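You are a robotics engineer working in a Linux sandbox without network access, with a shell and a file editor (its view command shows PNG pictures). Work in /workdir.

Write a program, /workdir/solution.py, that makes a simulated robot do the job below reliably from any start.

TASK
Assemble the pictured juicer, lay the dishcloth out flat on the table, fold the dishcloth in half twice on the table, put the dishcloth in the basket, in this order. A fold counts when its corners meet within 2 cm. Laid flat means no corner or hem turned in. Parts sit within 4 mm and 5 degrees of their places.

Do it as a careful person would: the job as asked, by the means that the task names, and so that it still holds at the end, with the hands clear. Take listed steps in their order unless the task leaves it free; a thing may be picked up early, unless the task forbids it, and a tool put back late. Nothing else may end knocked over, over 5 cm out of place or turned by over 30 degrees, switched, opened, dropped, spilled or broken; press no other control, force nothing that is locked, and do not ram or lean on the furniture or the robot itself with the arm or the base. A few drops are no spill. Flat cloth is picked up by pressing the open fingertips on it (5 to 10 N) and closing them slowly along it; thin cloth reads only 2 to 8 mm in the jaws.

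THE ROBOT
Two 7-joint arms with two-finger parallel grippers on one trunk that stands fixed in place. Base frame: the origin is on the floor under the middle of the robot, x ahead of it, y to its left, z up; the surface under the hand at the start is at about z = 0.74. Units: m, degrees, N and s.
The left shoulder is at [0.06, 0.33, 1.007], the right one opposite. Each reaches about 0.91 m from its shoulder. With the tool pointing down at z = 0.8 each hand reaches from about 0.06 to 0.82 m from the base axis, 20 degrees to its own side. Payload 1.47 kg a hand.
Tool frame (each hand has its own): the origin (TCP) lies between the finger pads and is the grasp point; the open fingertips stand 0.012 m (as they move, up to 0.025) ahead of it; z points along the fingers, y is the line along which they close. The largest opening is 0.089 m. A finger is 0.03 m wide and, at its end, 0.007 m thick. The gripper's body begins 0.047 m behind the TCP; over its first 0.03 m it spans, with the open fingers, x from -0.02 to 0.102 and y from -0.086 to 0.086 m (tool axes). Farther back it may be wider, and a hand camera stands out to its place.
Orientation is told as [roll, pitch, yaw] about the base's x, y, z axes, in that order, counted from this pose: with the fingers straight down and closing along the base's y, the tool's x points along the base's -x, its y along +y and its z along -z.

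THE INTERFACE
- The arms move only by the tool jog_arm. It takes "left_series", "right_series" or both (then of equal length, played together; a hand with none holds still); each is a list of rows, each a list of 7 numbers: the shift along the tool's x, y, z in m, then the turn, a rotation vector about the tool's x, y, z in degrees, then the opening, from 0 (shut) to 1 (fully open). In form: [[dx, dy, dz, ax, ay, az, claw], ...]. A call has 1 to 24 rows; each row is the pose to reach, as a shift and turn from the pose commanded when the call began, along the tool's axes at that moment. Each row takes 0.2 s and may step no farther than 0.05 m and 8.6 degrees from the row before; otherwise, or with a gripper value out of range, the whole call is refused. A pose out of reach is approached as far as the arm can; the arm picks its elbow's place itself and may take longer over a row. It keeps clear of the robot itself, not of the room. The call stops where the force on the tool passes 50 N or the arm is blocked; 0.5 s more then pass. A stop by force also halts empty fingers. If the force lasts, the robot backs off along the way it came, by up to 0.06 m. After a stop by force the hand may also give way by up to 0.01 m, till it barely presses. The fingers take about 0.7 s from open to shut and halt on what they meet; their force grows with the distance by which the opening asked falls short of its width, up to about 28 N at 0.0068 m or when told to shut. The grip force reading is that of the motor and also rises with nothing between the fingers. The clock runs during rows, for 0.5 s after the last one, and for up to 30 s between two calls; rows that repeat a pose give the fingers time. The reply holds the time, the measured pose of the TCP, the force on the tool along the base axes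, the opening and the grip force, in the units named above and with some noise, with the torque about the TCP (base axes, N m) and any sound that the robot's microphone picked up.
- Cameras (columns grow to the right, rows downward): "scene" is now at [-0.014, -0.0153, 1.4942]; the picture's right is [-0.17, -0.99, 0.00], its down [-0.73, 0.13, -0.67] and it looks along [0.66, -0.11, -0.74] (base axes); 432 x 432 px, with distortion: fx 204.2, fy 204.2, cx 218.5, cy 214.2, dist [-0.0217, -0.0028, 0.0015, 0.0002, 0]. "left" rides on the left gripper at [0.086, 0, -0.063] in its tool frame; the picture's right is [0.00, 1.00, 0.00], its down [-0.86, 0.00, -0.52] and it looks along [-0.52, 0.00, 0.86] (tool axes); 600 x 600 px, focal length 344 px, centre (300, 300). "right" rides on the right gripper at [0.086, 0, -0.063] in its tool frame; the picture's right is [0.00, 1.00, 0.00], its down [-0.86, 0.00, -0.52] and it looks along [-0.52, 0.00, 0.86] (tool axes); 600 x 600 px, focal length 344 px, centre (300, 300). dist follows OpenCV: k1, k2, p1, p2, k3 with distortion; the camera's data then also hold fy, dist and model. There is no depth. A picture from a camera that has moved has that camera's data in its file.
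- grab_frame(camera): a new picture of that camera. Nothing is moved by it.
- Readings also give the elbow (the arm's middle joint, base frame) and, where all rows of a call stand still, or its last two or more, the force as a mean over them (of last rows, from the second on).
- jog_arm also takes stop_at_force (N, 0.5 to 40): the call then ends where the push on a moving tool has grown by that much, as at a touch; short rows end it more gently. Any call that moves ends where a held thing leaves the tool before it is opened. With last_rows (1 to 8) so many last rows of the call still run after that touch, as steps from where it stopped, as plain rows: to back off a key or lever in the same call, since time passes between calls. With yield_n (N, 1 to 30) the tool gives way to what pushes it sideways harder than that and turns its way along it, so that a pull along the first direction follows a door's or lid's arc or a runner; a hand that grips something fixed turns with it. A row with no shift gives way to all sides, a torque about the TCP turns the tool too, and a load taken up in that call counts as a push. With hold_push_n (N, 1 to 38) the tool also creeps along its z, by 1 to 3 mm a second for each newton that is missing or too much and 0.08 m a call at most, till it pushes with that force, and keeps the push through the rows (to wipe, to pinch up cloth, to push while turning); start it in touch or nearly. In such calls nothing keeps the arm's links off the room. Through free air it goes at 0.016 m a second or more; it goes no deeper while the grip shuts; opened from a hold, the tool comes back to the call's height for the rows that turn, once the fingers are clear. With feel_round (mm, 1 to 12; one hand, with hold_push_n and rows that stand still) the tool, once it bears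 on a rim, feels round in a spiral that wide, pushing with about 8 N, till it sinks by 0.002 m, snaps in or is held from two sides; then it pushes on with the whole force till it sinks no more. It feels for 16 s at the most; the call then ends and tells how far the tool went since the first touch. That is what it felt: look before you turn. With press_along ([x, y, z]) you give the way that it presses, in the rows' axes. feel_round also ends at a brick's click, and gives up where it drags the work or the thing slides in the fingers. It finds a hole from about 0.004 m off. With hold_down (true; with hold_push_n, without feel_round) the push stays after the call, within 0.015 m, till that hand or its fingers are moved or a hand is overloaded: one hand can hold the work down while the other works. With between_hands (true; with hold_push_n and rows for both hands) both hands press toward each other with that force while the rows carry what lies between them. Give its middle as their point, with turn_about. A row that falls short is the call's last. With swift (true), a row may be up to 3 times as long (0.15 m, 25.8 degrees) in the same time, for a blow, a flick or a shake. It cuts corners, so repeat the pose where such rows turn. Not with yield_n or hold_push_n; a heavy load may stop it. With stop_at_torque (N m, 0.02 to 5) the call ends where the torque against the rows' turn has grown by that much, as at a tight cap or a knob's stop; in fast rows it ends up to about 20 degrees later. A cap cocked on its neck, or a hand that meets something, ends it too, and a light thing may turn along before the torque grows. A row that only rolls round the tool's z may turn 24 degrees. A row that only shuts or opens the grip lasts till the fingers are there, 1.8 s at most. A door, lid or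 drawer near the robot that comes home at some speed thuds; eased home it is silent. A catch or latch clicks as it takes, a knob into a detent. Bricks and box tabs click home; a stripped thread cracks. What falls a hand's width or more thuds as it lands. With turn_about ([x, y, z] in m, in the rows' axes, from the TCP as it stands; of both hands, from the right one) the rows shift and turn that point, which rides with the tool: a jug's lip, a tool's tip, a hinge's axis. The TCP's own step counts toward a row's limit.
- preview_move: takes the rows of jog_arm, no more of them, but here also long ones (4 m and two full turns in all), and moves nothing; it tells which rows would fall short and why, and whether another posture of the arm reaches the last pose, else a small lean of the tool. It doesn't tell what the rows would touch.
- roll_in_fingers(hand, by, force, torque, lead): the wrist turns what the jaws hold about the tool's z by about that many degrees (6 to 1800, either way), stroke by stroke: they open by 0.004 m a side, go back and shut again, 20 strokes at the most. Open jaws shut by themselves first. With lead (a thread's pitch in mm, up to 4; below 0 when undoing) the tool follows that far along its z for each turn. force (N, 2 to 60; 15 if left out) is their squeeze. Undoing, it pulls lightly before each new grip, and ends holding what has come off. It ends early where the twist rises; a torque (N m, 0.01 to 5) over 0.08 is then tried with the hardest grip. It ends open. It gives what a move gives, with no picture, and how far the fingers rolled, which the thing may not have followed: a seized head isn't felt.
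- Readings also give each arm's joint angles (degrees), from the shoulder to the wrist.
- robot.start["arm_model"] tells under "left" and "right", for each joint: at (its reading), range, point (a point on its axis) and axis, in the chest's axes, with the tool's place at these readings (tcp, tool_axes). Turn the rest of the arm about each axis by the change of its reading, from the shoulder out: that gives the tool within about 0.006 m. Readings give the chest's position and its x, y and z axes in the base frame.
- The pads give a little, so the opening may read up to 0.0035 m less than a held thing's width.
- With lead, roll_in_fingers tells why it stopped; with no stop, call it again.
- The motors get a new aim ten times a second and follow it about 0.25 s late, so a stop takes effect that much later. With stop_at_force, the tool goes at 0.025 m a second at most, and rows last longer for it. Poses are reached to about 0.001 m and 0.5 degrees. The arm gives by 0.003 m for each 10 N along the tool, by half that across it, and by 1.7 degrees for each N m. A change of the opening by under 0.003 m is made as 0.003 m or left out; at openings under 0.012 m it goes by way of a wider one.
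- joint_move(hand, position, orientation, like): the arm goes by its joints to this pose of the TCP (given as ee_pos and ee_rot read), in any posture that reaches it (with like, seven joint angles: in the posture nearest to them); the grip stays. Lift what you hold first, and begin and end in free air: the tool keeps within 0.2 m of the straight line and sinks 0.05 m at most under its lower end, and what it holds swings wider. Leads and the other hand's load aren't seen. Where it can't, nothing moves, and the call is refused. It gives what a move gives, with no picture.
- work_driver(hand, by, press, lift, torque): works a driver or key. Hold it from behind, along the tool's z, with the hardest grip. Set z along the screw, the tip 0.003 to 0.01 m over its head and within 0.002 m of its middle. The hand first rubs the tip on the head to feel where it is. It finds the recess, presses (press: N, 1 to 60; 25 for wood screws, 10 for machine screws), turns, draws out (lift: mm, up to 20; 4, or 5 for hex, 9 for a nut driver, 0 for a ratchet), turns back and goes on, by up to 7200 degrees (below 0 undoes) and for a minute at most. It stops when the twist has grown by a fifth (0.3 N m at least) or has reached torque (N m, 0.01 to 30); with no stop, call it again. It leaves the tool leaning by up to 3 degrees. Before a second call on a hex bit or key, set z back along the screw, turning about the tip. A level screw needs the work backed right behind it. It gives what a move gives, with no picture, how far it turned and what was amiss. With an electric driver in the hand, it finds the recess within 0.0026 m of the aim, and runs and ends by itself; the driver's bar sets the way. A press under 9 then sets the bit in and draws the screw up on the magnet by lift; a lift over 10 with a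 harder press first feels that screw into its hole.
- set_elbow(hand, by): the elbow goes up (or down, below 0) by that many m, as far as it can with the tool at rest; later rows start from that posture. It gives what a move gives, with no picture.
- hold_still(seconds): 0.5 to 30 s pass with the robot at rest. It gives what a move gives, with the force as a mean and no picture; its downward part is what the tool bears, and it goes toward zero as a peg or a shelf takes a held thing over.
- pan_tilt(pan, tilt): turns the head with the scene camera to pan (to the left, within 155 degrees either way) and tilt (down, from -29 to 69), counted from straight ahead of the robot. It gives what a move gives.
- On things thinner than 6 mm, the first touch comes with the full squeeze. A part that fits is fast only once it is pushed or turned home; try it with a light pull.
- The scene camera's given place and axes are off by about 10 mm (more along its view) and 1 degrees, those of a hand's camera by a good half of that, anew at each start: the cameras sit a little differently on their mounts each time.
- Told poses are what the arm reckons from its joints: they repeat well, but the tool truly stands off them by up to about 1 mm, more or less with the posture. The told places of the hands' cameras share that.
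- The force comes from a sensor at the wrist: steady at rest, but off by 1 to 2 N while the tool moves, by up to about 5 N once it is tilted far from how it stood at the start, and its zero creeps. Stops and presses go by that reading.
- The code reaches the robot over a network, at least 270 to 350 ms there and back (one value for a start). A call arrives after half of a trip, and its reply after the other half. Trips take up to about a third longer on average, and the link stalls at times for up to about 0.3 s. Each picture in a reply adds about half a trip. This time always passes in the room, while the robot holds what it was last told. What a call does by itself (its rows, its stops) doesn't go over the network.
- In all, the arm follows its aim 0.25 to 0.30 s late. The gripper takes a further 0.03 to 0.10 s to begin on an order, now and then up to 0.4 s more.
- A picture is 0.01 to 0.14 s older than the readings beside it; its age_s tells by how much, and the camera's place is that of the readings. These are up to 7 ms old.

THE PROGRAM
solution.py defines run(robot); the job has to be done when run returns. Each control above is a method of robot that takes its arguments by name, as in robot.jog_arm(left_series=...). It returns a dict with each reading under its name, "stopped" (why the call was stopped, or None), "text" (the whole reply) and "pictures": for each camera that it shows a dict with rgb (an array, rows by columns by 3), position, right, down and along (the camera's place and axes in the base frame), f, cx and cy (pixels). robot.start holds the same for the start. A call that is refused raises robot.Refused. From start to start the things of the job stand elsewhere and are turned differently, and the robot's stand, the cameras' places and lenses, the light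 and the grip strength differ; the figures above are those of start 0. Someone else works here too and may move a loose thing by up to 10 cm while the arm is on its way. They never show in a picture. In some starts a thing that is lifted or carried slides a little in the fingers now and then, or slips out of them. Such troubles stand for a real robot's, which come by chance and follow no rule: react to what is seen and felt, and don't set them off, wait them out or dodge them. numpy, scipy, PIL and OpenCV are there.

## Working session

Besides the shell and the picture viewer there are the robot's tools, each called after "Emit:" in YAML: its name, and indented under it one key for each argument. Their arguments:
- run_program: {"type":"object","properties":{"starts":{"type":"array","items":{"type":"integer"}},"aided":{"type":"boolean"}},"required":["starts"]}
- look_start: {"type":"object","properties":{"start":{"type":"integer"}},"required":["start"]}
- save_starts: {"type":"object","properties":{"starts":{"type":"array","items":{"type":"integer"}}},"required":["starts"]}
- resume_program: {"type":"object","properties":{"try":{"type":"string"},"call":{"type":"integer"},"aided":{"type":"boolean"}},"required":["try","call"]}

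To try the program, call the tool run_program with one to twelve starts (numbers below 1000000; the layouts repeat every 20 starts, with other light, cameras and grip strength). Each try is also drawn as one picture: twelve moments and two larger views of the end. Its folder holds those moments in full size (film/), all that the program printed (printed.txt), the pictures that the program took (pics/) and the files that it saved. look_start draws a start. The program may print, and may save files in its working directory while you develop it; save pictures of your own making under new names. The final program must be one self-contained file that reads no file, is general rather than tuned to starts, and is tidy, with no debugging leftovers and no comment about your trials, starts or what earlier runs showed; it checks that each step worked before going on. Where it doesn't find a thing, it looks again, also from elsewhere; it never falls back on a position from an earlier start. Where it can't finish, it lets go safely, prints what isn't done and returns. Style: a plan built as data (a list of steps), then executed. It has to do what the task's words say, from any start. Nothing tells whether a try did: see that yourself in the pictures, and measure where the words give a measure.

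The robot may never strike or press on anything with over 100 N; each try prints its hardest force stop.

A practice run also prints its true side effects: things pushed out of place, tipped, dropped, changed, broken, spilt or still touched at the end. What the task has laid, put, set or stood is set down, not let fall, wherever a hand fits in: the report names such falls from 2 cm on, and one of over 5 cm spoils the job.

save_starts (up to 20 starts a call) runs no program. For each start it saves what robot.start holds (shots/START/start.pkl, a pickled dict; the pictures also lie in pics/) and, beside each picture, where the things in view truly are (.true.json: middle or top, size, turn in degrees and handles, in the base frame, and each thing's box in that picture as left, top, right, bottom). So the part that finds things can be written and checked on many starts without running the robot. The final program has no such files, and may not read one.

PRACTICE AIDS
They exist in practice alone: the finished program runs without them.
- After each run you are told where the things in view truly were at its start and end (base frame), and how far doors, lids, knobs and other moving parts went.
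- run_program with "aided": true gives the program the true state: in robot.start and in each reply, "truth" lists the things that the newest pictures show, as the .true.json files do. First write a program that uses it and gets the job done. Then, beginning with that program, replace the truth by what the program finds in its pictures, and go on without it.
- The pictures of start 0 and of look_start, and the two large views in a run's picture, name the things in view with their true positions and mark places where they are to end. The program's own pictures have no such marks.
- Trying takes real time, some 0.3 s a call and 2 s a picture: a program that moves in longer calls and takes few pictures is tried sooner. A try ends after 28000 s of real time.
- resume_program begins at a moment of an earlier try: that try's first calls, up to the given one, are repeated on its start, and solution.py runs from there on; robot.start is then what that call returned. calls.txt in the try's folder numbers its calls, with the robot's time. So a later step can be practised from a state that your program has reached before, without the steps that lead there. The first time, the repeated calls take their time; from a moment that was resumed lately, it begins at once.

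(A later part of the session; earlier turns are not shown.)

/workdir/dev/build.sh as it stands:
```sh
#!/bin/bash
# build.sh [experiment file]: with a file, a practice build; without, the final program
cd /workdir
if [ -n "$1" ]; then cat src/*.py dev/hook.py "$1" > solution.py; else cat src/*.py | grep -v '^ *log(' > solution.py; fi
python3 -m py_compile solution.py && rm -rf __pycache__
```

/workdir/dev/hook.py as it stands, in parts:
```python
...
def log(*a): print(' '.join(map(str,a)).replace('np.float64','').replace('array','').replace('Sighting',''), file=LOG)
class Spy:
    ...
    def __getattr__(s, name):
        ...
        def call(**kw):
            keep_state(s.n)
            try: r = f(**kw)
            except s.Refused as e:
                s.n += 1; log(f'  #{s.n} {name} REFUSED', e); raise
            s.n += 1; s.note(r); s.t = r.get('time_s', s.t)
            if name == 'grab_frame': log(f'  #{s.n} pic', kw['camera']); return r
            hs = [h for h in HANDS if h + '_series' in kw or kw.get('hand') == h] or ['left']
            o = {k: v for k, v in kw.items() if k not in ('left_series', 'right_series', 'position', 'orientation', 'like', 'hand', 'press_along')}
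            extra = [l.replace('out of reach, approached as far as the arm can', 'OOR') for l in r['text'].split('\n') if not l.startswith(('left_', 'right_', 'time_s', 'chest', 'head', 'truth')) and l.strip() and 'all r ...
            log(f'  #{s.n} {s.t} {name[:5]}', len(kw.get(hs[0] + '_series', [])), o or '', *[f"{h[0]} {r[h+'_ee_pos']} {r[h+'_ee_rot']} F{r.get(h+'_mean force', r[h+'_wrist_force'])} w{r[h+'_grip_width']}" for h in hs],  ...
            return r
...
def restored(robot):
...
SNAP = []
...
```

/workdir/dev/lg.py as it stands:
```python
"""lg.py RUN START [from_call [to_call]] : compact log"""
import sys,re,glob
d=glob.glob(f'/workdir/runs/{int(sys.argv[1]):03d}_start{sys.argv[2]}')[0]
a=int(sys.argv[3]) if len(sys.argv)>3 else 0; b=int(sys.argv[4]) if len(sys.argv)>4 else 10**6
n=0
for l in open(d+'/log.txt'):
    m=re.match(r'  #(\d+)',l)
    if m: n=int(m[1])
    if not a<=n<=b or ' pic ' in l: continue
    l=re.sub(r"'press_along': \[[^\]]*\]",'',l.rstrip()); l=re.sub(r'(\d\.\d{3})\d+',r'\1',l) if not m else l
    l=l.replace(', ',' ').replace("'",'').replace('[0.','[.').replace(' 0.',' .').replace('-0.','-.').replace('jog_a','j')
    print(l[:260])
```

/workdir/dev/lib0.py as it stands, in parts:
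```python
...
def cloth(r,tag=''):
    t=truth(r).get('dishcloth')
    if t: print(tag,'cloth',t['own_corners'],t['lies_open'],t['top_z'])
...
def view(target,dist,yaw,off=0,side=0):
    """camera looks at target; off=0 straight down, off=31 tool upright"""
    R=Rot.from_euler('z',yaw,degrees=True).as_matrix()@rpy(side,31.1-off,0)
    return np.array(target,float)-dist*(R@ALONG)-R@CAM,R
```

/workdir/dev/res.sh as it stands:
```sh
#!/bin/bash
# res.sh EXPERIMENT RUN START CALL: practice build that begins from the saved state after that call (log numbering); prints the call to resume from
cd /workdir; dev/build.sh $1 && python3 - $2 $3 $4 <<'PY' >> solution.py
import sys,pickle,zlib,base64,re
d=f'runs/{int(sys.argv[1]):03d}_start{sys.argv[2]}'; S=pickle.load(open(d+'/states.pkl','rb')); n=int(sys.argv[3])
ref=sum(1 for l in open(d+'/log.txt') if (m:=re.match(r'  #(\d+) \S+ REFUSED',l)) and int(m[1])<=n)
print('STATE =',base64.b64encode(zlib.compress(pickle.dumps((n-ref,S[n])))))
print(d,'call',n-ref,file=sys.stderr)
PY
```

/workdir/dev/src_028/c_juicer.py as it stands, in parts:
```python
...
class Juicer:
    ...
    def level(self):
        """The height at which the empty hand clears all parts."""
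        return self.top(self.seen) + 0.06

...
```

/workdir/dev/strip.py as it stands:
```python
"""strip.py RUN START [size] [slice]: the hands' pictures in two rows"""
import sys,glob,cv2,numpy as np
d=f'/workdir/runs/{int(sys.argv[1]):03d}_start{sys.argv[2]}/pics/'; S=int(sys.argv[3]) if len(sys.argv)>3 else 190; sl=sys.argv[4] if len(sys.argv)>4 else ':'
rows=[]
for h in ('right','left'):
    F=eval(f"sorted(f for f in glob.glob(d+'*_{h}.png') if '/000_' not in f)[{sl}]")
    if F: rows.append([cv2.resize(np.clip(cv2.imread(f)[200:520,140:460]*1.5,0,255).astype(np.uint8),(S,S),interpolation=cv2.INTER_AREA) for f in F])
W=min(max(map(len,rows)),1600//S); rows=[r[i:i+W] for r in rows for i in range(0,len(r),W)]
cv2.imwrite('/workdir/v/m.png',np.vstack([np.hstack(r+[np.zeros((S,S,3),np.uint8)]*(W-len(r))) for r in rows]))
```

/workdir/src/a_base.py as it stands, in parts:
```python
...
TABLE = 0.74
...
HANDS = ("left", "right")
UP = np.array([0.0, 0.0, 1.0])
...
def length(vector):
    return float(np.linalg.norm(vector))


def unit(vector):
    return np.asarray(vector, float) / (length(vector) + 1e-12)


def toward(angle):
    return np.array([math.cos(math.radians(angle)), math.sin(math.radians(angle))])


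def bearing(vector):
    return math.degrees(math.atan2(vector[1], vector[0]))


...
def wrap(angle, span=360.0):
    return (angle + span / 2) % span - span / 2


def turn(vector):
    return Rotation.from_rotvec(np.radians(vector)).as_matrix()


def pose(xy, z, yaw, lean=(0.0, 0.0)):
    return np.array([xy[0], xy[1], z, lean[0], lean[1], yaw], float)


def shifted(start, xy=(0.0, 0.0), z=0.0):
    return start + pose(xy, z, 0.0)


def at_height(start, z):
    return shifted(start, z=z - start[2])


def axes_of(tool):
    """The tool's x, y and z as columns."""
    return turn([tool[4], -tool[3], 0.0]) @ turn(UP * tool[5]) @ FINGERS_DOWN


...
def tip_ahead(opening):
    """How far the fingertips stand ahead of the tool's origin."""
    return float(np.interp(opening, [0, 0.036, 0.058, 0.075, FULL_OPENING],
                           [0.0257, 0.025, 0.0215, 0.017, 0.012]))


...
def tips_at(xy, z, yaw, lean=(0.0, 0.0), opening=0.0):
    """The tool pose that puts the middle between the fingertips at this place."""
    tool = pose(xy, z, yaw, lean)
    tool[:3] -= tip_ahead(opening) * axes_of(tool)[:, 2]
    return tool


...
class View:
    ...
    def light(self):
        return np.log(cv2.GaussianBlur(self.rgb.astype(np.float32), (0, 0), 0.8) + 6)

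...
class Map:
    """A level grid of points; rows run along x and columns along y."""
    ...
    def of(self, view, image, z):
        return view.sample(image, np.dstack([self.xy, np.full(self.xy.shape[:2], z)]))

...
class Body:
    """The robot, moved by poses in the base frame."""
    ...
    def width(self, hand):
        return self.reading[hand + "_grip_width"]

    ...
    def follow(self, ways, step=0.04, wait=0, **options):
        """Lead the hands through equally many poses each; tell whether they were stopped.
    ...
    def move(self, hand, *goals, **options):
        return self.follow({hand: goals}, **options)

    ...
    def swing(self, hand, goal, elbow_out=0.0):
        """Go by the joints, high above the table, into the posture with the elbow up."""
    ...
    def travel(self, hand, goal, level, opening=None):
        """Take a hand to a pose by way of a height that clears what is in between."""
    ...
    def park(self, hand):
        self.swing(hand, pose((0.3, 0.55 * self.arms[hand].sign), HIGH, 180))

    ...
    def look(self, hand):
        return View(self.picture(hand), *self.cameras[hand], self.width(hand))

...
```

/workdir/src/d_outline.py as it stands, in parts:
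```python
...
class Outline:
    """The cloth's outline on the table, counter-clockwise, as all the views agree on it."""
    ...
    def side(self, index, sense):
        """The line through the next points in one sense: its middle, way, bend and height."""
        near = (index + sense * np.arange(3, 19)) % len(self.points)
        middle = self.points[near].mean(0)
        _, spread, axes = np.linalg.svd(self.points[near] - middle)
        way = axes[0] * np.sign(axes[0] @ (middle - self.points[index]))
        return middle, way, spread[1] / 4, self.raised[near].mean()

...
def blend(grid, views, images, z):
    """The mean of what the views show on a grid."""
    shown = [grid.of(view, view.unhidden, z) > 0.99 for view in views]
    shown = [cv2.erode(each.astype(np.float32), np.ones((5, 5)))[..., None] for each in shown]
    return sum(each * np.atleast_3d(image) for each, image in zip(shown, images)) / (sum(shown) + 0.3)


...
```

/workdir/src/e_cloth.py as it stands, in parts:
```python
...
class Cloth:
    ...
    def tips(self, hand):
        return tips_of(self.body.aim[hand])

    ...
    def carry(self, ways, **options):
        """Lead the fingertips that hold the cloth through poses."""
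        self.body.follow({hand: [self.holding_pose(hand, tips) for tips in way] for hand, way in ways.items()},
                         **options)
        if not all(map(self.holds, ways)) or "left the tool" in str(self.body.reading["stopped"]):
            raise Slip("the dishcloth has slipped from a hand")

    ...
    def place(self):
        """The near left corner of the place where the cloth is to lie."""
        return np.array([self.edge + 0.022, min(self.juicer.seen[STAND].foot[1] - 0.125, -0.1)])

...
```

View /workdir/v/m.png

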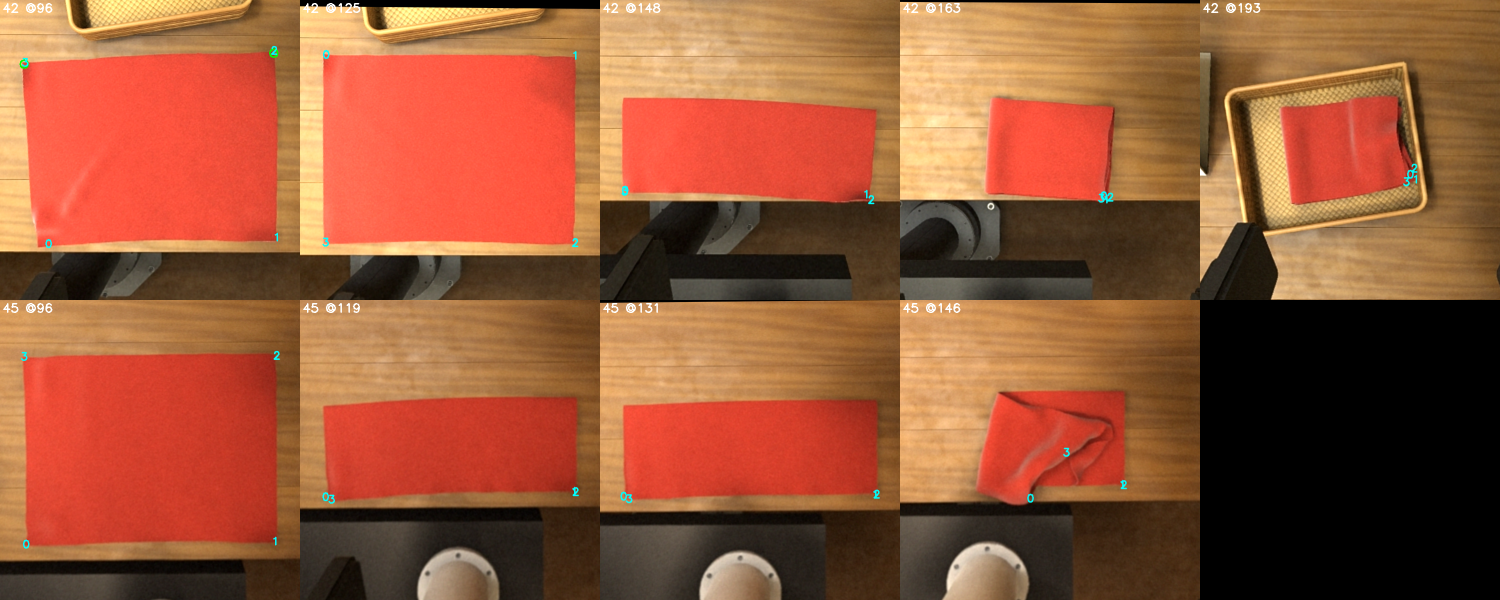

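```bash
cd /workdir && cp -r src dev/src_035
cat > dev/x8.py <<'E'
BASE_FRONT = 0.162
def jaws(x, y, z, lean, opening):
    x, z = (x, TABLE + z) + opening / 2 * toward(lean)
    return np.r_[tips_at((x, y), z, 90, (lean, 0), opening), opening]
def fine_edge(view, x, y):
    grid = Map((x, y), (0.012, 0.1), 0.0005)
    wood = np.gradient(grid.of(view, view.light[..., 0].copy(), TABLE), axis=0)
    return float(grid.xy[np.argmax(np.clip(blend(grid, [view], [wood], TABLE), -0.3, 0.3).sum((1, 2))), 0, 0])
def experiment(robot):
    b, J, C = restored(robot); SNAP.extend(['right', 'left'])
    nl, nr, fr, fl = C.outline.quad
    corners = {'left': nl.place, 'right': nr.place}; side = {'left': -1, 'right': 1}
    over = {'left': min(C.edge - BASE_FRONT - 0.014, 0.02), 'right': 0.02}
    OP = 0.06; hems = {}
    for rnd in range(4):
        for h in ('right', 'left'):
            tool = tips_at(corners[h] + (0, side[h] * 0.02), TABLE + 0.06, 90, opening=0.085)
            if rnd: b.move(h, np.r_[tool, 0.085], wait=1)
            else: b.travel(h, tool, J.level(), 0.085)
            v = b.look(h); o = Outline([v], corners[h], half=0.1, step=0.0005)
            c = min(o.corners, key=lambda c: length(c.place - corners[h])); corners[h] = c.place
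            band = abs(o.points[:, 1] - c.place[1] - side[h] * 0.02) < 0.015
            hems[h] = np.array([o.points[band, 0].min(), c.place[1] + side[h] * 0.02])
            e = fine_edge(v, C.edge, c.place[1])
            log('hem', h, c.place, round(c.quality, 2), hems[h], 'edge', C.edge, e, SPY.cloth())
            if h == 'left': C.edge = e; over['left'] = min(C.edge - BASE_FRONT - 0.014, 0.02)
        err = {h: C.edge - over[h] - hems[h][0] for h in HANDS}; dy = min(0, -0.51 - corners['right'][1])
        log('err', err, dy)
        if abs(err['left']) < 0.0015 and abs(err['right']) < 0.005: break
        tools = {h: tips_at(hems[h] + (0.06, side[h] * 0.015), TABLE + 0.004, 90, opening=OP) for h in HANDS}
        b.follow({h: [np.r_[shifted(tools[h], z=0.03), OP], shifted(tools[h], z=0.004)] for h in HANDS}, step=0.02)
        b.follow({h: [b.aim[h]] for h in HANDS}, wait=9, hold_push_n=3)
        b.follow({h: [shifted(b.aim[h], (err[h], dy))] for h in HANDS}, step=0.006, wait=2, hold_push_n=3)
        b.follow({h: [shifted(b.aim[h], z=0.03)] for h in HANDS}, step=0.015)
        for h in HANDS: corners[h] = corners[h] + (err[h], dy)
    E, LEAN, DEPTH = C.edge, 28, 0.02
    def path(h):
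        x, y = hems[h]; s = over[h] - 0.009; c, d, t = 0.0025 + 0.5 * s, 0.005 + 0.9 * s, 10 + 1000 * s
        return [jaws(px, y, pz, l, 0.085) for px, pz, l in ((x - c, 0.03, t), (x - c, -d, t), (E - 0.0025, -d + 0.001, LEAN), (E - 0.002, 0.006, LEAN), (max(E - 0.002, x + 0.015), 0.018, LEAN), (max(E - 0.002, x + DEPTH + 0.006), 0.012, LEAN))]
    P = {h: path(h) for h in HANDS}
    for k in range(6):
        b.follow({h: [P[h][k]] for h in HANDS}, step=0.005 if k else 0.02, wait=1); SPY.snap(); log('path', k, SPY.cloth())
    low = {h: max(E - 0.002, hems[h][0] + DEPTH + 0.006) for h in HANDS}
    b.follow({h: [jaws(low[h], hems[h][1], 0.012, LEAN, op) for op in np.linspace(0.085, 0, 10)] for h in HANDS}, wait=3); SPY.snap()
    log('scooped', b.width('left'), b.width('right'), [C.tips(h) for h in HANDS], SPY.cloth())
    old = np.array([nl.place, nr.place]); new = np.array([corners['left'], corners['right']])
    R = turn(UP * wrap(bearing(new[1] - new[0]) - bearing(old[1] - old[0])))[:2, :2]
    far = {h: new.mean(0) + R @ (c.place - old.mean(0)) for h, c in (('left', fl), ('right', fr))}
    log('far', far)
    ways = {}
    for h in HANDS:
        start = C.tips(h); way = unit(far[h] - corners[h])
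        end = pose(hems[h] + far[h] - corners[h] - DEPTH * way, TABLE + 0.008, 90)
        ways[h] = [shifted(start + (end - start) * (1 - math.cos(a)) / 2, z=0.36 * length(end[:2] - start[:2]) * math.sin(a)) for a in np.linspace(0, math.pi, 15)[1:]]
    C.carry({h: w[:7] for h, w in ways.items()}, step=0.02); SPY.snap(); log('mid', SPY.cloth())
    C.carry({h: w[7:] for h, w in ways.items()}, step=0.02, wait=1); SPY.snap(); log('over', SPY.cloth())
    b.follow({h: [np.r_[shifted(b.aim[h], (0.015, 0)), 0.03]] for h in HANDS}, step=0.003, wait=1); SPY.snap(); log('open', SPY.cloth())
    b.follow({h: [shifted(b.aim[h], (0.015, 0), 0.004)] for h in HANDS}, step=0.004); SPY.snap(); log('wipe', SPY.cloth())
    b.follow({h: [shifted(b.aim[h], z=0.06)] for h in HANDS}, step=0.02); SPY.snap(); log('released', SPY.cloth())
    C.look()
E
sed -i "s/ and 'all rows' not in l.lower()/ and 'stops so far' not in l and 'all rows' not in l.lower()/; s/and k!='heard'}/and k not in ('heard','stops so far')}/" dev/hook.py
dev/res.sh dev/x8.py 35 45 96
```

```text
runs/035_start45 call 96
```

Emit:
resume_program:
  try: "runs/035_start45"
  call: 96
  aided: true

```text
start 45: the program ran to its end; ended at 280 s after 35 calls; force stops 0; side effects: none; picture: runs/037_start45/film.png
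truly, at the start (base frame, m): juicer stand middle [0.329, 0.007, 0.754], turned 159.0 degrees; juice cup middle [0.483, 0.385, 0.781], turned 10.0 degrees; pip strainer middle [0.296, 0.394, 0.757], turned -15.0 degrees; pulp sieve middle [0.526, 0.059, 0.753], turned 56.0 degrees; lemon cone middle [0.37, 0.26, 0.771], turned -90.0 degrees; dust dome middle [0.487, 0.24, 0.778], turned -90.0 degrees; lime cone middle [0.31, 0.212, 0.761], turned -90.0 degrees; dome grip middle [0.275, 0.276, 0.755], turned -90.0 degrees; dishcloth middle [0.371, -0.365, 0.751], its own corners [[0.5, -0.371, 0.741], [0.404, -0.5, 0.741], [0.272, -0.328, 0.747], [0.355, -0.192, 0.741]], 45% lying open; table top [0.585, 0.215, 0.74], turned 90.0 degrees; linen tray top [0.793, -0.354, 0.745], turned -73.0 degrees; draining tray middle [0.395, 0.312, 0.746], turned -90.0 degrees; leaflet middle [0.714, 0.083, 0.873], turned -91.0 degrees
truly, at the end (base frame, m): juicer stand middle [0.329, 0.007, 0.754], turned 159.0 degrees; juice cup middle [0.483, 0.385, 0.781], turned 10.0 degrees; pip strainer middle [0.296, 0.394, 0.757], turned -15.0 degrees; pulp sieve middle [0.526, 0.059, 0.753], turned 56.0 degrees; lemon cone middle [0.37, 0.26, 0.771], turned -90.0 degrees; dust dome middle [0.487, 0.24, 0.778], turned -90.0 degrees; lime cone middle [0.31, 0.212, 0.761], turned -90.0 degrees; dome grip middle [0.275, 0.276, 0.755], turned -90.0 degrees; dishcloth middle [0.317, -0.319, 0.741], its own corners [[0.178, -0.116, 0.745], [0.161, -0.507, 0.746], [0.454, -0.522, 0.741], [0.473, -0.127, 0.745]], 100% lying open; table top [0.585, 0.215, 0.74], turned 90.0 degrees; linen tray top [0.793, -0.354, 0.745], turned -73.0 degrees; leaflet middle [0.714, 0.083, 0.873], turned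 -91.0 degrees
<run_path>.Slip: the dishcloth has slipped from a hand
```

```bash
cd /workdir; python3 dev/lg.py 37 45 | cut -c1-230; python3 dev/strip.py 37 45 260
```

```text
  #97 237.7 j 16  r [.2132 -.4919 .8135] [.0 -.2 90.0] F[.4 .2 -.3] w0.0857
hem right [ .217  -.510] .52 [ .216 -.490] edge .188 .187 (CLOTH [[.211 -.118 .748] [.215 -.509 .751] [.507 -.511 .741] [.505 -.115 .745]] 1.0 .751)
  #99 244.2 j 24  l [.209 -.1406 .9331] [.1 .0 90.0] F[-.3 .0 .1] w0.0852
  #100 245.6 j 3  l [.2086 -.1408 .8141] [.2 -.1 90.0] F[-.2 -.2 .0] w0.0852
hem left [ .210 -.119] .8 [ .209 -.139] edge .188 .184 (CLOTH [[.211 -.118 .748] [.215 -.509 .751] [.507 -.511 .741] [.505 -.115 .745]] 1.0 .751)
err {left: (-.033) right: (-.051)} 0
  #102 248.3 j 6  l [.2696 -.1547 .7688] [.2 .0 90.0] F[-.4 -.2 .2] w0.0597 r [.2763 -.4753 .7686] [.1 -.1 90.0] F[.2 -.3 -.1] w0.06
  #103 251.2 j 10 {hold_push_n: 3} l [.2703 -.1549 .7626] [.1 .1 90.0] F[-.37 .26 1.7] w0.06 r [.2766 -.4756 .7632] [.0 .0 89.9] F[.08 .1 1.97] w0.0604
  #104 254.3 j 11 {hold_push_n: 3} l [.2367 -.1541 .7626] [.1 .1 90.0] F[.64 -.07 2.63] w0.06 r [.225 -.4757 .7629] [-.1 .0 90.0] F[1.35 .06 2.94] w0.0604
  #105 255.8 j 3  l [.2364 -.1542 .7907] [.1 .0 90.0] F[-.2 .1 -.2] w0.0597 r [.2239 -.475 .7916] [.0 -.1 90.0] F[.1 .2 -.1] w0.06
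  #106 257.2 j 3  r [.1652 -.4902 .8125] [-.1 -.1 90.0] F[.2 -.2 -.2] w0.0852
hem right [ .161 -.509] .67 [ .162  -.489] edge .184 .183 (CLOTH [[.178 -.116 .745] [.161 -.507 .746] [.454 -.522 .741] [.473 -.127 .745]] 1.0 .746)
  #108 259.3 j 3  l [.1767 -.1391 .8114] [.1 .0 90.0] F[-.3 .1 .1] w0.0852
hem left [ .176  -.117] .82 [ .175 -.137] edge .184 .184 (CLOTH [[.178 -.116 .745] [.161 -.507 .746] [.454 -.522 .741] [.473 -.127 .745]] 1.0 .746)
err {left: (0.000) right: (0.002)} -.000
  #110 261.8 j 4  l [.2135 -.1378 .7881] [-9.1 .1 90.1] F[-.2 .1 .0] w0.0852 r [.1809 -.4901 .803] [-14.4 -.1 90.1] F[-.5 -.5 -.3] w0.0852  right hand OOR: row 3 (row 3: joint 2 4 at its end (1 is at the shoulder); short by .009 m
path 0 (CLOTH [[.178 -.116 .745] [.161 -.507 .746] [.454 -.522 .741] [.473 -.127 .745]] 1.0 .746)
  #113 264.1 j 12  l [.2139 -.1376 .7825] [-9.1 .1 90.1] F[-.4 -.1 .3] w0.0852 r [.182 -.4906 .8001] [-15.1 -.5 90.1] F[.1 .4 -.3] w0.0852  right hand OOR: row 2 (row 2: the arm would meet the robots body; short by .006 m and 1.0 
path 1 (CLOTH [[.178 -.116 .745] [.161 -.507 .746] [.454 -.522 .741] [.473 -.127 .745]] 1.0 .746)
  #116 266.5 j 12  l [.2139 -.138 .7798] [-12.5 .1 90.1] F[-.1 .1 .1] w0.0852 r [.1847 -.4912 .797] [-16.0 -.3 90.1] F[-.1 .0 -.1] w0.0852  right hand OOR: row 2 (row 2: the arm would meet the robots body; short by .006 m and 1.0 
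path 2 (CLOTH [[.178 -.116 .745] [.161 -.507 .746] [.454 -.522 .741] [.473 -.127 .745]] 1.0 .746)
  #119 269.4 j 8  l [.2131 -.1378 .7786] [-14.6 .2 89.9] F[-.3 .0 .2] w0.0852 r [.1847 -.4913 .797] [-16.0 -.3 90.1] F[.0 .0 .0] w0.0852  right hand OOR: row 1 (row 1: the arm would meet the robots body; short by .005 m and 2.0 de
path 3 (CLOTH [[.178 -.116 .745] [.161 -.507 .746] [.454 -.522 .741] [.473 -.127 .745]] 1.0 .746)
  #122 271.4 j 7  l [.215 -.1374 .7807] [-16.7 .2 90.0] F[-.2 .2 .0] w0.0852 r [.1847 -.4913 .797] [-16.0 -.3 90.1] F[-.2 .1 .0] w0.0852  right hand OOR: row 1 (row 1: the arm would meet the robots body; short by .005 m and 2.0 de
path 4 (CLOTH [[.178 -.116 .745] [.161 -.507 .746] [.454 -.522 .741] [.473 -.127 .745]] 1.0 .746)
  #125 273.5 j 9  l [.2171 -.1377 .7809] [-18.3 .1 89.9] F[.0 .1 -.3] w0.0852 r [.1847 -.4913 .797] [-16.0 -.3 90.1] F[.1 .0 .1] w0.0852  right hand OOR: row 1 (row 1: the arm would meet the robots body; short by .005 m and 2.0 de
path 5 (CLOTH [[.178 -.116 .745] [.161 -.507 .746] [.454 -.522 .741] [.473 -.127 .745]] 1.0 .746)
  #128 275.5 j 14  l [.225 -.1382 .7827] [-23.1 -.1 90.0] F[.0 -.2 .1] w0.0852 r [.1847 -.4913 .797] [-16.0 -.3 90.1] F[.0 .0 .1] w0.0852  right hand OOR: row 1 (row 1: the arm would meet the robots body; short by .018 m and 6.0 d
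scooped .085 .085 [([ .235  -.137  .759  23.114  .     90.    ]) ([ .191 -.489  .771 15.742  .     90.    ])] (CLOTH [[.178 -.116 .745] [.161 -.507 .746] [.454 -.522 .741] [.473 -.127 .745]] 1.0 .746)
far {left: ([ .471 -.126]) right: ([ .457 -.518])}
  #131 280.2 j 13  l [.3385 -.1415 .856] [-11.8 .1 90.0] F[-.2 .1 .1] w0.0852 r [.3113 -.4962 .8758] [-8.1 -.3 90.1] F[.0 -.2 .0] w0.0852
Traceback (most recent call last):
  File "solution.py" line 1738 in run
    try: experiment(SPY)
         ~~~~~~~~~~^^^^^
  File "solution.py" line 1865 in experiment
    C.carry({h: w[:7] for h w in ways.items()} step=0.02); SPY.snap(); log(mid SPY.cloth())
    ~~~~~~~^^^^^^^^^^^^^^^^^^^^^^^^^^^^^^^^^^^^^^^^^^^^^^^^
  File "solution.py" line 1379 in carry
    raise Slip("the dishcloth has slipped from a hand")
<run_path>.Slip: the dishcloth has slipped from a hand

wall 113 sim 280.2
```

```bash
cd /workdir && grep -m2 "OOR" runs/037_start45/log.txt | cut -c100-520; cat > dev/x9.py <<'E'
def jaws(x, y, z, lean, opening, pitch=0, yaw=90):
    tool = pose((x, y), TABLE + z, yaw, (lean, pitch)); ax = axes_of(tool)
    tool[:3] += opening / 2 * ax[:, 1] * np.sign(ax[0, 1]) - tip_ahead(opening) * ax[:, 2]
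    return tool
def experiment(robot):
    b = Body(robot)
    def probe(h, x, y, z, pitch, yaw, leans):
        first = jaws(x, y, 0.16, 0, 0.085, pitch, yaw); arm = b.arms[h]
        try: b.swing(h, at_height(jaws(x + 0.1, y, 0.16, 0, 0.085, pitch, yaw), 1.0))
        except Trouble as e: log('PROBE', h, x, y, pitch, yaw, e); return
        tools = [first] + [jaws(x, y, z, l, 0.085, pitch, yaw) for l in leans]
        base, axes = b.aim[h], axes_of(b.aim[h])
        rows = [[*((t[:3] - base[:3]) @ axes).tolist(), *Rotation.from_matrix(axes.T @ axes_of(t)).as_rotvec(degrees=True).tolist(), 0.95] for t in tools]
        r = robot._r.preview_move(**{h + '_series': rows})
        log('PROBE', h, x, y, z, pitch, yaw, [round(length(t[:3] - arm.wrist_back * axes_of(t)[:, 2] - arm.points[0]), 3) for t in tools[1:]], r['text'][:330].replace('\n', ' '))
    log(b.arms['right'].wrist_back, b.arms['right'].wrist_aside)
    b.park('left')
    for y in (-0.49, -0.52, -0.56):
        for pitch in (0, 15):
            for yaw in (90, -90): probe('right', 0.155, y, -0.015, pitch, yaw, (0, 10, 20, 30, 45))
    for x in (0.205, 0.255):
        for y in (-0.49, -0.52): probe('right', x, y, -0.015, 0, 90, (0, 10, 20, 30, 45))
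    b.park('right')
    for y in (-0.13, -0.2): probe('left', 0.18, y, 0.005, 0, 90, (0, 10, 20, 30, 45))
    probe('left', 0.173, -0.14, -0.005, 0, 90, (0, 5, 10, 15, 20))
E
dev/build.sh dev/x9.py
```

```text
1809, -0.4901, 0.803] [-14.4, -0.1, 90.1] F[-0.5, -0.5, -0.3] w0.0852  right hand OOR: row 3 (row 3: joint 2, 4 at its end (1 is at the shoulder); short by 0.009 m and 7.0 degrees) 
0.182, -0.4906, 0.8001] [-15.1, -0.5, 90.1] F[0.1, 0.4, -0.3] w0.0852  right hand OOR: row 2 (row 2: the arm would meet the robot's body; short by 0.006 m and 1.0 degrees) 
```

Emit:
run_program:
  starts: [0]
  aided: true

```text
start 0: the program ran to its end; ended at 87 s after 42 calls; force stops 0; side effects: none; picture: runs/038_start0/film.png
truly, at the start (base frame, m): juicer stand middle [0.383, -0.042, 0.754], turned -106.0 degrees; juice cup middle [0.483, 0.335, 0.781], turned 10.0 degrees; pip strainer middle [0.307, 0.33, 0.757], turned -90.0 degrees; pulp sieve middle [0.546, 0.028, 0.753], turned 111.0 degrees; lemon cone middle [0.37, 0.21, 0.771], turned -90.0 degrees; dust dome middle [0.487, 0.19, 0.778], turned -90.0 degrees; lime cone middle [0.31, 0.162, 0.761], turned -90.0 degrees; dome grip middle [0.275, 0.226, 0.755], turned -90.0 degrees; dishcloth middle [0.365, -0.425, 0.756], its own corners [[0.492, -0.39, 0.741], [0.434, -0.548, 0.741], [0.263, -0.408, 0.741], [0.329, -0.265, 0.741]], 42% lying open; table top [0.585, 0.165, 0.74], turned 90.0 degrees; linen tray top [0.771, -0.402, 0.745], turned -116.0 degrees; leaflet middle [0.715, 0.02, 0.873], turned -90.0 degrees; draining tray middle [0.395, 0.262, 0.746], turned -90.0 degrees
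truly, at the end (base frame, m): juicer stand middle [0.383, -0.042, 0.754], turned -106.0 degrees; juice cup middle [0.483, 0.335, 0.781], turned 10.0 degrees; pip strainer middle [0.307, 0.33, 0.757], turned -90.0 degrees; pulp sieve middle [0.546, 0.028, 0.753], turned 111.0 degrees; lemon cone middle [0.37, 0.21, 0.771], turned -90.0 degrees; dust dome middle [0.487, 0.19, 0.778], turned -90.0 degrees; lime cone middle [0.31, 0.162, 0.761], turned -90.0 degrees; dome grip middle [0.275, 0.226, 0.755], turned -90.0 degrees; dishcloth middle [0.365, -0.425, 0.756], its own corners [[0.492, -0.39, 0.741], [0.434, -0.548, 0.741], [0.263, -0.408, 0.741], [0.329, -0.265, 0.741]], 42% lying open; table top [0.585, 0.165, 0.74], turned 90.0 degrees
```

```bash
cd /workdir; grep -v "^  #" runs/038_start0/log.txt | cut -c1-420
```

```text
0.24679470265998837 0.07597970569832983
PROBE right 0.155 -0.49 -0.015 0 90 [0.212, 0.185, 0.168, 0.164, 0.184] right hand would fall short: row 5, 6 (row 5: joint 4 at its end (1 is at the shoulder); short by 0.008 m and 9.0 degrees; another posture of the arm reaches the last pose)
PROBE right 0.155 -0.49 -0.015 0 -90 [0.212, 0.185, 0.168, 0.164, 0.184] right hand would fall short: row 5, 6 (row 5: joint 4 at its end (1 is at the shoulder); short by 0.008 m and 9.0 degrees; another posture of the arm reaches the last pose)
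PROBE right 0.155 -0.49 -0.015 15 90 [0.267, 0.247, 0.235, 0.231, 0.244] every row is in reach
PROBE right 0.155 -0.49 -0.015 15 -90 [0.267, 0.247, 0.235, 0.231, 0.244] every row is in reach
PROBE right 0.155 -0.52 -0.015 0 90 [0.235, 0.212, 0.197, 0.193, 0.21] every row is in reach
PROBE right 0.155 -0.52 -0.015 0 -90 [0.235, 0.212, 0.197, 0.193, 0.21] every row is in reach
PROBE right 0.155 -0.52 -0.015 15 90 [0.293, 0.275, 0.264, 0.261, 0.272] every row is in reach
PROBE right 0.155 -0.52 -0.015 15 -90 [0.293, 0.275, 0.264, 0.261, 0.272] every row is in reach
PROBE right 0.155 -0.56 -0.015 0 90 [0.269, 0.248, 0.236, 0.233, 0.247] every row is in reach
PROBE right 0.155 -0.56 -0.015 0 -90 [0.269, 0.248, 0.236, 0.233, 0.247] every row is in reach
PROBE right 0.155 -0.56 -0.015 15 90 [0.329, 0.313, 0.303, 0.3, 0.31] every row is in reach
PROBE right 0.155 -0.56 -0.015 15 -90 [0.329, 0.313, 0.303, 0.3, 0.31] every row is in reach
PROBE right 0.205 -0.49 -0.015 0 90 [0.247, 0.214, 0.188, 0.172, 0.174] every row is in reach
PROBE right 0.205 -0.52 -0.015 0 90 [0.268, 0.238, 0.214, 0.2, 0.202] every row is in reach
PROBE right 0.255 -0.49 -0.015 0 90 [0.287, 0.25, 0.218, 0.193, 0.179] every row is in reach
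PROBE right 0.255 -0.52 -0.015 0 90 [0.305, 0.27, 0.241, 0.218, 0.206] every row is in reach
PROBE left 0.18 -0.13 0.005 0 90 [0.488, 0.475, 0.465, 0.461, 0.464] left hand would fall short: row 6 (row 6: the arm would meet the robot's body; short by 0.009 m and 13.0 degrees; no clear posture reaches the last pose from here; it does with the tool turned by [-8.0, 11.0, -8.0] degrees about the base axes)
PROBE left 0.18 -0.2 0.005 0 90 [0.554, 0.543, 0.535, 0.531, 0.533] left hand would fall short: row 4, 5, 6 (row 4: the arm would meet the other arm; short by 0.009 m and 11.0 degrees; no clear posture reaches the last pose from here; it does with the tool turned by [-8.0, 11.0, -8.0] degrees about the base axes)
PROBE left 0.173 -0.14 -0.005 0 90 [0.495, 0.488, 0.483, 0.478, 0.475] left hand would fall short: row 2, 3, 4, 5, 6 (row 2: the arm would meet the robot's body; short by 0.004 m and 0.0 degrees; no clear posture reaches the last pose from here; it does with the tool turned by [0.0, 15.0, 0.0] degrees about the base axes)
wall 112 sim 86.4
```

```bash
cd /workdir && python3 - <<'E'
s=open('dev/x8.py').read()
s=s.replace("BASE_FRONT = 0.162","NEAREST = 0.178")
s=s.replace("over = {'left': min(C.edge - BASE_FRONT - 0.014, 0.02), 'right': 0.02}","over = {'left': min(C.edge - NEAREST - 0.002, 0.012), 'right': 0.012}")
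s=s.replace("over['left'] = min(C.edge - BASE_FRONT - 0.014, 0.02)","over['left'] = min(C.edge - NEAREST - 0.002, 0.012)")
s=s.replace("-0.51 - corners","-0.53 - corners").replace("abs(err['left']) < 0.0015","abs(err['left']) < 0.0012")
a=s.index("    E, LEAN, DEPTH"); b=s.index("    log('scooped'")
s=s[:a]+'''    E, LEAN, DEPTH = C.edge, 15, 0.018
    def path(h):
        x, y = hems[h]; s = over[h] - 0.005; c, d = 0.002 + 0.5 * s, 0.005 + 0.5 * s
        x0 = max(x - c, NEAREST) if h == 'left' else x - c
        return [jaws(px, y, pz, l, 0.085) for px, pz, l in ((x0, 0.025, 8), (x0, -d, 8), (x + 0.0015, -d, 8), (x + 0.0035, 0.002, 10), (x + 0.011, 0.014, LEAN), (x + 0.021, 0.024, LEAN), (x + 0.033, 0.02, LEAN))]
    P = {h: path(h) for h in HANDS}
    for k in range(7):
        b.follow({h: [P[h][k]] for h in HANDS}, step=0.004 if k else 0.02, wait=1); SPY.snap(); log('path', k, SPY.cloth())
    b.follow({h: [jaws(hems[h][0] + 0.033, hems[h][1], 0.02, LEAN, op) for op in np.linspace(0.085, 0, 10)] for h in HANDS}, wait=3); SPY.snap()
'''+s[b:]
open('dev/x8.py','w').write(s)
E
dev/res.sh dev/x8.py 35 45 96
```

```text
runs/035_start45 call 96
```

Emit:
resume_program:
  try: "runs/035_start45"
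  call: 96
  aided: true

```text
start 45: the program ran to its end; ended at 290 s after 38 calls; force stops 0; side effects: none; picture: runs/039_start45/film.png
truly, at the start (base frame, m): juicer stand middle [0.329, 0.007, 0.754], turned 159.0 degrees; juice cup middle [0.483, 0.385, 0.781], turned 10.0 degrees; pip strainer middle [0.296, 0.394, 0.757], turned -15.0 degrees; pulp sieve middle [0.526, 0.059, 0.753], turned 56.0 degrees; lemon cone middle [0.37, 0.26, 0.771], turned -90.0 degrees; dust dome middle [0.487, 0.24, 0.778], turned -90.0 degrees; lime cone middle [0.31, 0.212, 0.761], turned -90.0 degrees; dome grip middle [0.275, 0.276, 0.755], turned -90.0 degrees; dishcloth middle [0.371, -0.365, 0.751], its own corners [[0.5, -0.371, 0.741], [0.404, -0.5, 0.741], [0.272, -0.328, 0.747], [0.355, -0.192, 0.741]], 45% lying open; table top [0.585, 0.215, 0.74], turned 90.0 degrees; linen tray top [0.793, -0.354, 0.745], turned -73.0 degrees; draining tray middle [0.395, 0.312, 0.746], turned -90.0 degrees; leaflet middle [0.714, 0.083, 0.873], turned -91.0 degrees
truly, at the end (base frame, m): juicer stand middle [0.329, 0.007, 0.754], turned 159.0 degrees; juice cup middle [0.483, 0.385, 0.781], turned 10.0 degrees; pip strainer middle [0.296, 0.394, 0.757], turned -15.0 degrees; pulp sieve middle [0.526, 0.059, 0.753], turned 56.0 degrees; lemon cone middle [0.37, 0.26, 0.771], turned -90.0 degrees; dust dome middle [0.487, 0.24, 0.778], turned -90.0 degrees; lime cone middle [0.31, 0.212, 0.761], turned -90.0 degrees; dome grip middle [0.275, 0.276, 0.755], turned -90.0 degrees; dishcloth middle [0.324, -0.337, 0.741], its own corners [[0.183, -0.137, 0.745], [0.172, -0.527, 0.751], [0.463, -0.539, 0.741], [0.477, -0.144, 0.745]],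 100% lying open; table top [0.585, 0.215, 0.74], turned 90.0 degrees; linen tray top [0.793, -0.354, 0.745], turned -73.0 degrees; leaflet middle [0.714, 0.083, 0.873], turned -91.0 degrees
<run_path>.Slip: the dishcloth has slipped from a hand
```

```bash
cd /workdir; python3 dev/lg.py 39 45 106 | cut -c1-230; python3 dev/strip.py 39 45 228 -15:
```

```text
  #106 257.4 j 3  r [.1729 -.5101 .8124] [.0 .0 89.9] F[.0 .0 -.3] w0.0852
hem right [ .171 -.528] .58 [ .172  -.508] edge .184 .184 (CLOTH [[.181 -.136 .744] [.172 -.527 .751] [.463 -.539 .741] [.477 -.144 .745]] 1.0 .751)
  #108 259.5 j 3  l [.1809 -.159 .8116] [.0 -.1 90.0] F[-.3 .0 .1] w0.0852
hem left [ .180 -.138] .82 [ .179 -.158] edge .184 .184 (CLOTH [[.181 -.136 .744] [.172 -.527 .751] [.463 -.539 .741] [.477 -.144 .745]] 1.0 .751)
err {left: (0.000) right: (0.000)} -.001
  #110 261.8 j 4  l [.2183 -.1581 .7826] [-7.9 .0 90.1] F[-.4 -.2 .1] w0.0852 r [.2068 -.5088 .7835] [-7.9 -.1 89.8] F[-.1 -.2 .0] w0.0852
path 0 (CLOTH [[.181 -.136 .744] [.172 -.527 .751] [.463 -.539 .741] [.477 -.144 .745]] 1.0 .751)
  #113 266.6 j 10  l [.2185 -.1586 .7529] [-7.9 .0 90.0] F[-.2 .0 .1] w0.0852 r [.2063 -.5094 .7505] [-7.9 -.1 89.8] F[.2 .0 .2] w0.0852
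path 1 (CLOTH [[.181 -.136 .744] [.172 -.527 .751] [.463 -.539 .741] [.477 -.144 .745]] 1.0 .751)
  #116 269.1 j 3  l [.2217 -.1581 .7531] [-7.9 .0 90.0] F[-.2 .2 .3] w0.0852 r [.2134 -.5094 .7505] [-7.9 -.1 89.9] F[.2 .4 .0] w0.0852
path 2 (CLOTH [[.183 -.135 .743] [.172 -.527 .751] [.463 -.539 .741] [.477 -.144 .745]] 1.0 .751)
  #119 271.8 j 4  l [.2227 -.1585 .7608] [-10.2 .1 89.9] F[-.3 .2 .0] w0.0852 r [.2143 -.5088 .7618] [-10.0 .0 89.8] F[.1 -.3 -.1] w0.0852
path 3 (CLOTH [[.185 -.135 .751] [.174 -.527 .753] [.463 -.539 .741] [.477 -.144 .745]] 1.0 .753)
  #122 274.8 j 6  l [.2283 -.1585 .7766] [-15.0 .1 90.0] F[-.1 -.3 .2] w0.0852 r [.2195 -.5088 .777] [-15.1 -.1 90.0] F[.4 -.2 -.1] w0.0852
path 4 (CLOTH [[.194 -.136 .76] [.182 -.526 .76] [.463 -.539 .741] [.477 -.144 .745]] 1.0 .76)
  #125 277.7 j 5  l [.2382 -.1582 .7865] [-15.0 .1 90.0] F[-.2 .0 .0] w0.0852 r [.2304 -.5095 .7876] [-15.1 -.1 90.0] F[-.1 -.2 .0] w0.0852
path 5 (CLOTH [[.203 -.137 .761] [.172 -.527 .751] [.463 -.539 .741] [.477 -.144 .745]] 1.0 .761)
  #128 280.6 j 5  l [.2496 -.1585 .7824] [-15.0 .1 90.0] F[-.5 .0 .2] w0.0852 r [.2418 -.5092 .7832] [-15.1 -.1 90.0] F[.3 -.1 .1] w0.0852
path 6 (CLOTH [[.212 -.137 .755] [.172 -.527 .751] [.463 -.539 .741] [.477 -.144 .745]] .99 .759)
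  #131 285.6 j 13  l [.2058 -.1582 .7835] [-15.2 -.2 90.0] F[-.17 -.1 .05] w0.0 r [.1976 -.5093 .7845] [-15.3 -.2 90.0] F[.34 -.31 .07] w0.0
scooped .0 .0 [([ .212 -.158  .76   15.      .     90.    ]) ([ .205  -.508  .76   15.      .     90.    ])] (CLOTH [[.183 -.137 .745] [.172 -.527 .751] [.463 -.539 .741] [.477 -.144 .745]] 1.0 .751)
far {left: ([ .476  -.141]) right: ([ .467 -.534])}
  #134 290.3 j 14  l [.3315 -.1602 .866] [-7.5 -.2 90.0] F[.1 -.3 .0] w0.0 r [.324 -.512 .8673] [-7.5 .1 89.8] F[.2 .2 .0] w0.0
Traceback (most recent call last):
  File "solution.py" line 1738 in run
    try: experiment(SPY)
         ~~~~~~~~~~^^^^^
  File "solution.py" line 1865 in experiment
    C.carry({h: w[:7] for h w in ways.items()} step=0.02); SPY.snap(); log(mid SPY.cloth())
    ~~~~~~~^^^^^^^^^^^^^^^^^^^^^^^^^^^^^^^^^^^^^^^^^^^^^^^^
  File "solution.py" line 1379 in carry
    raise Slip("the dishcloth has slipped from a hand")
<run_path>.Slip: the dishcloth has slipped from a hand

wall 93 sim 290.3
```

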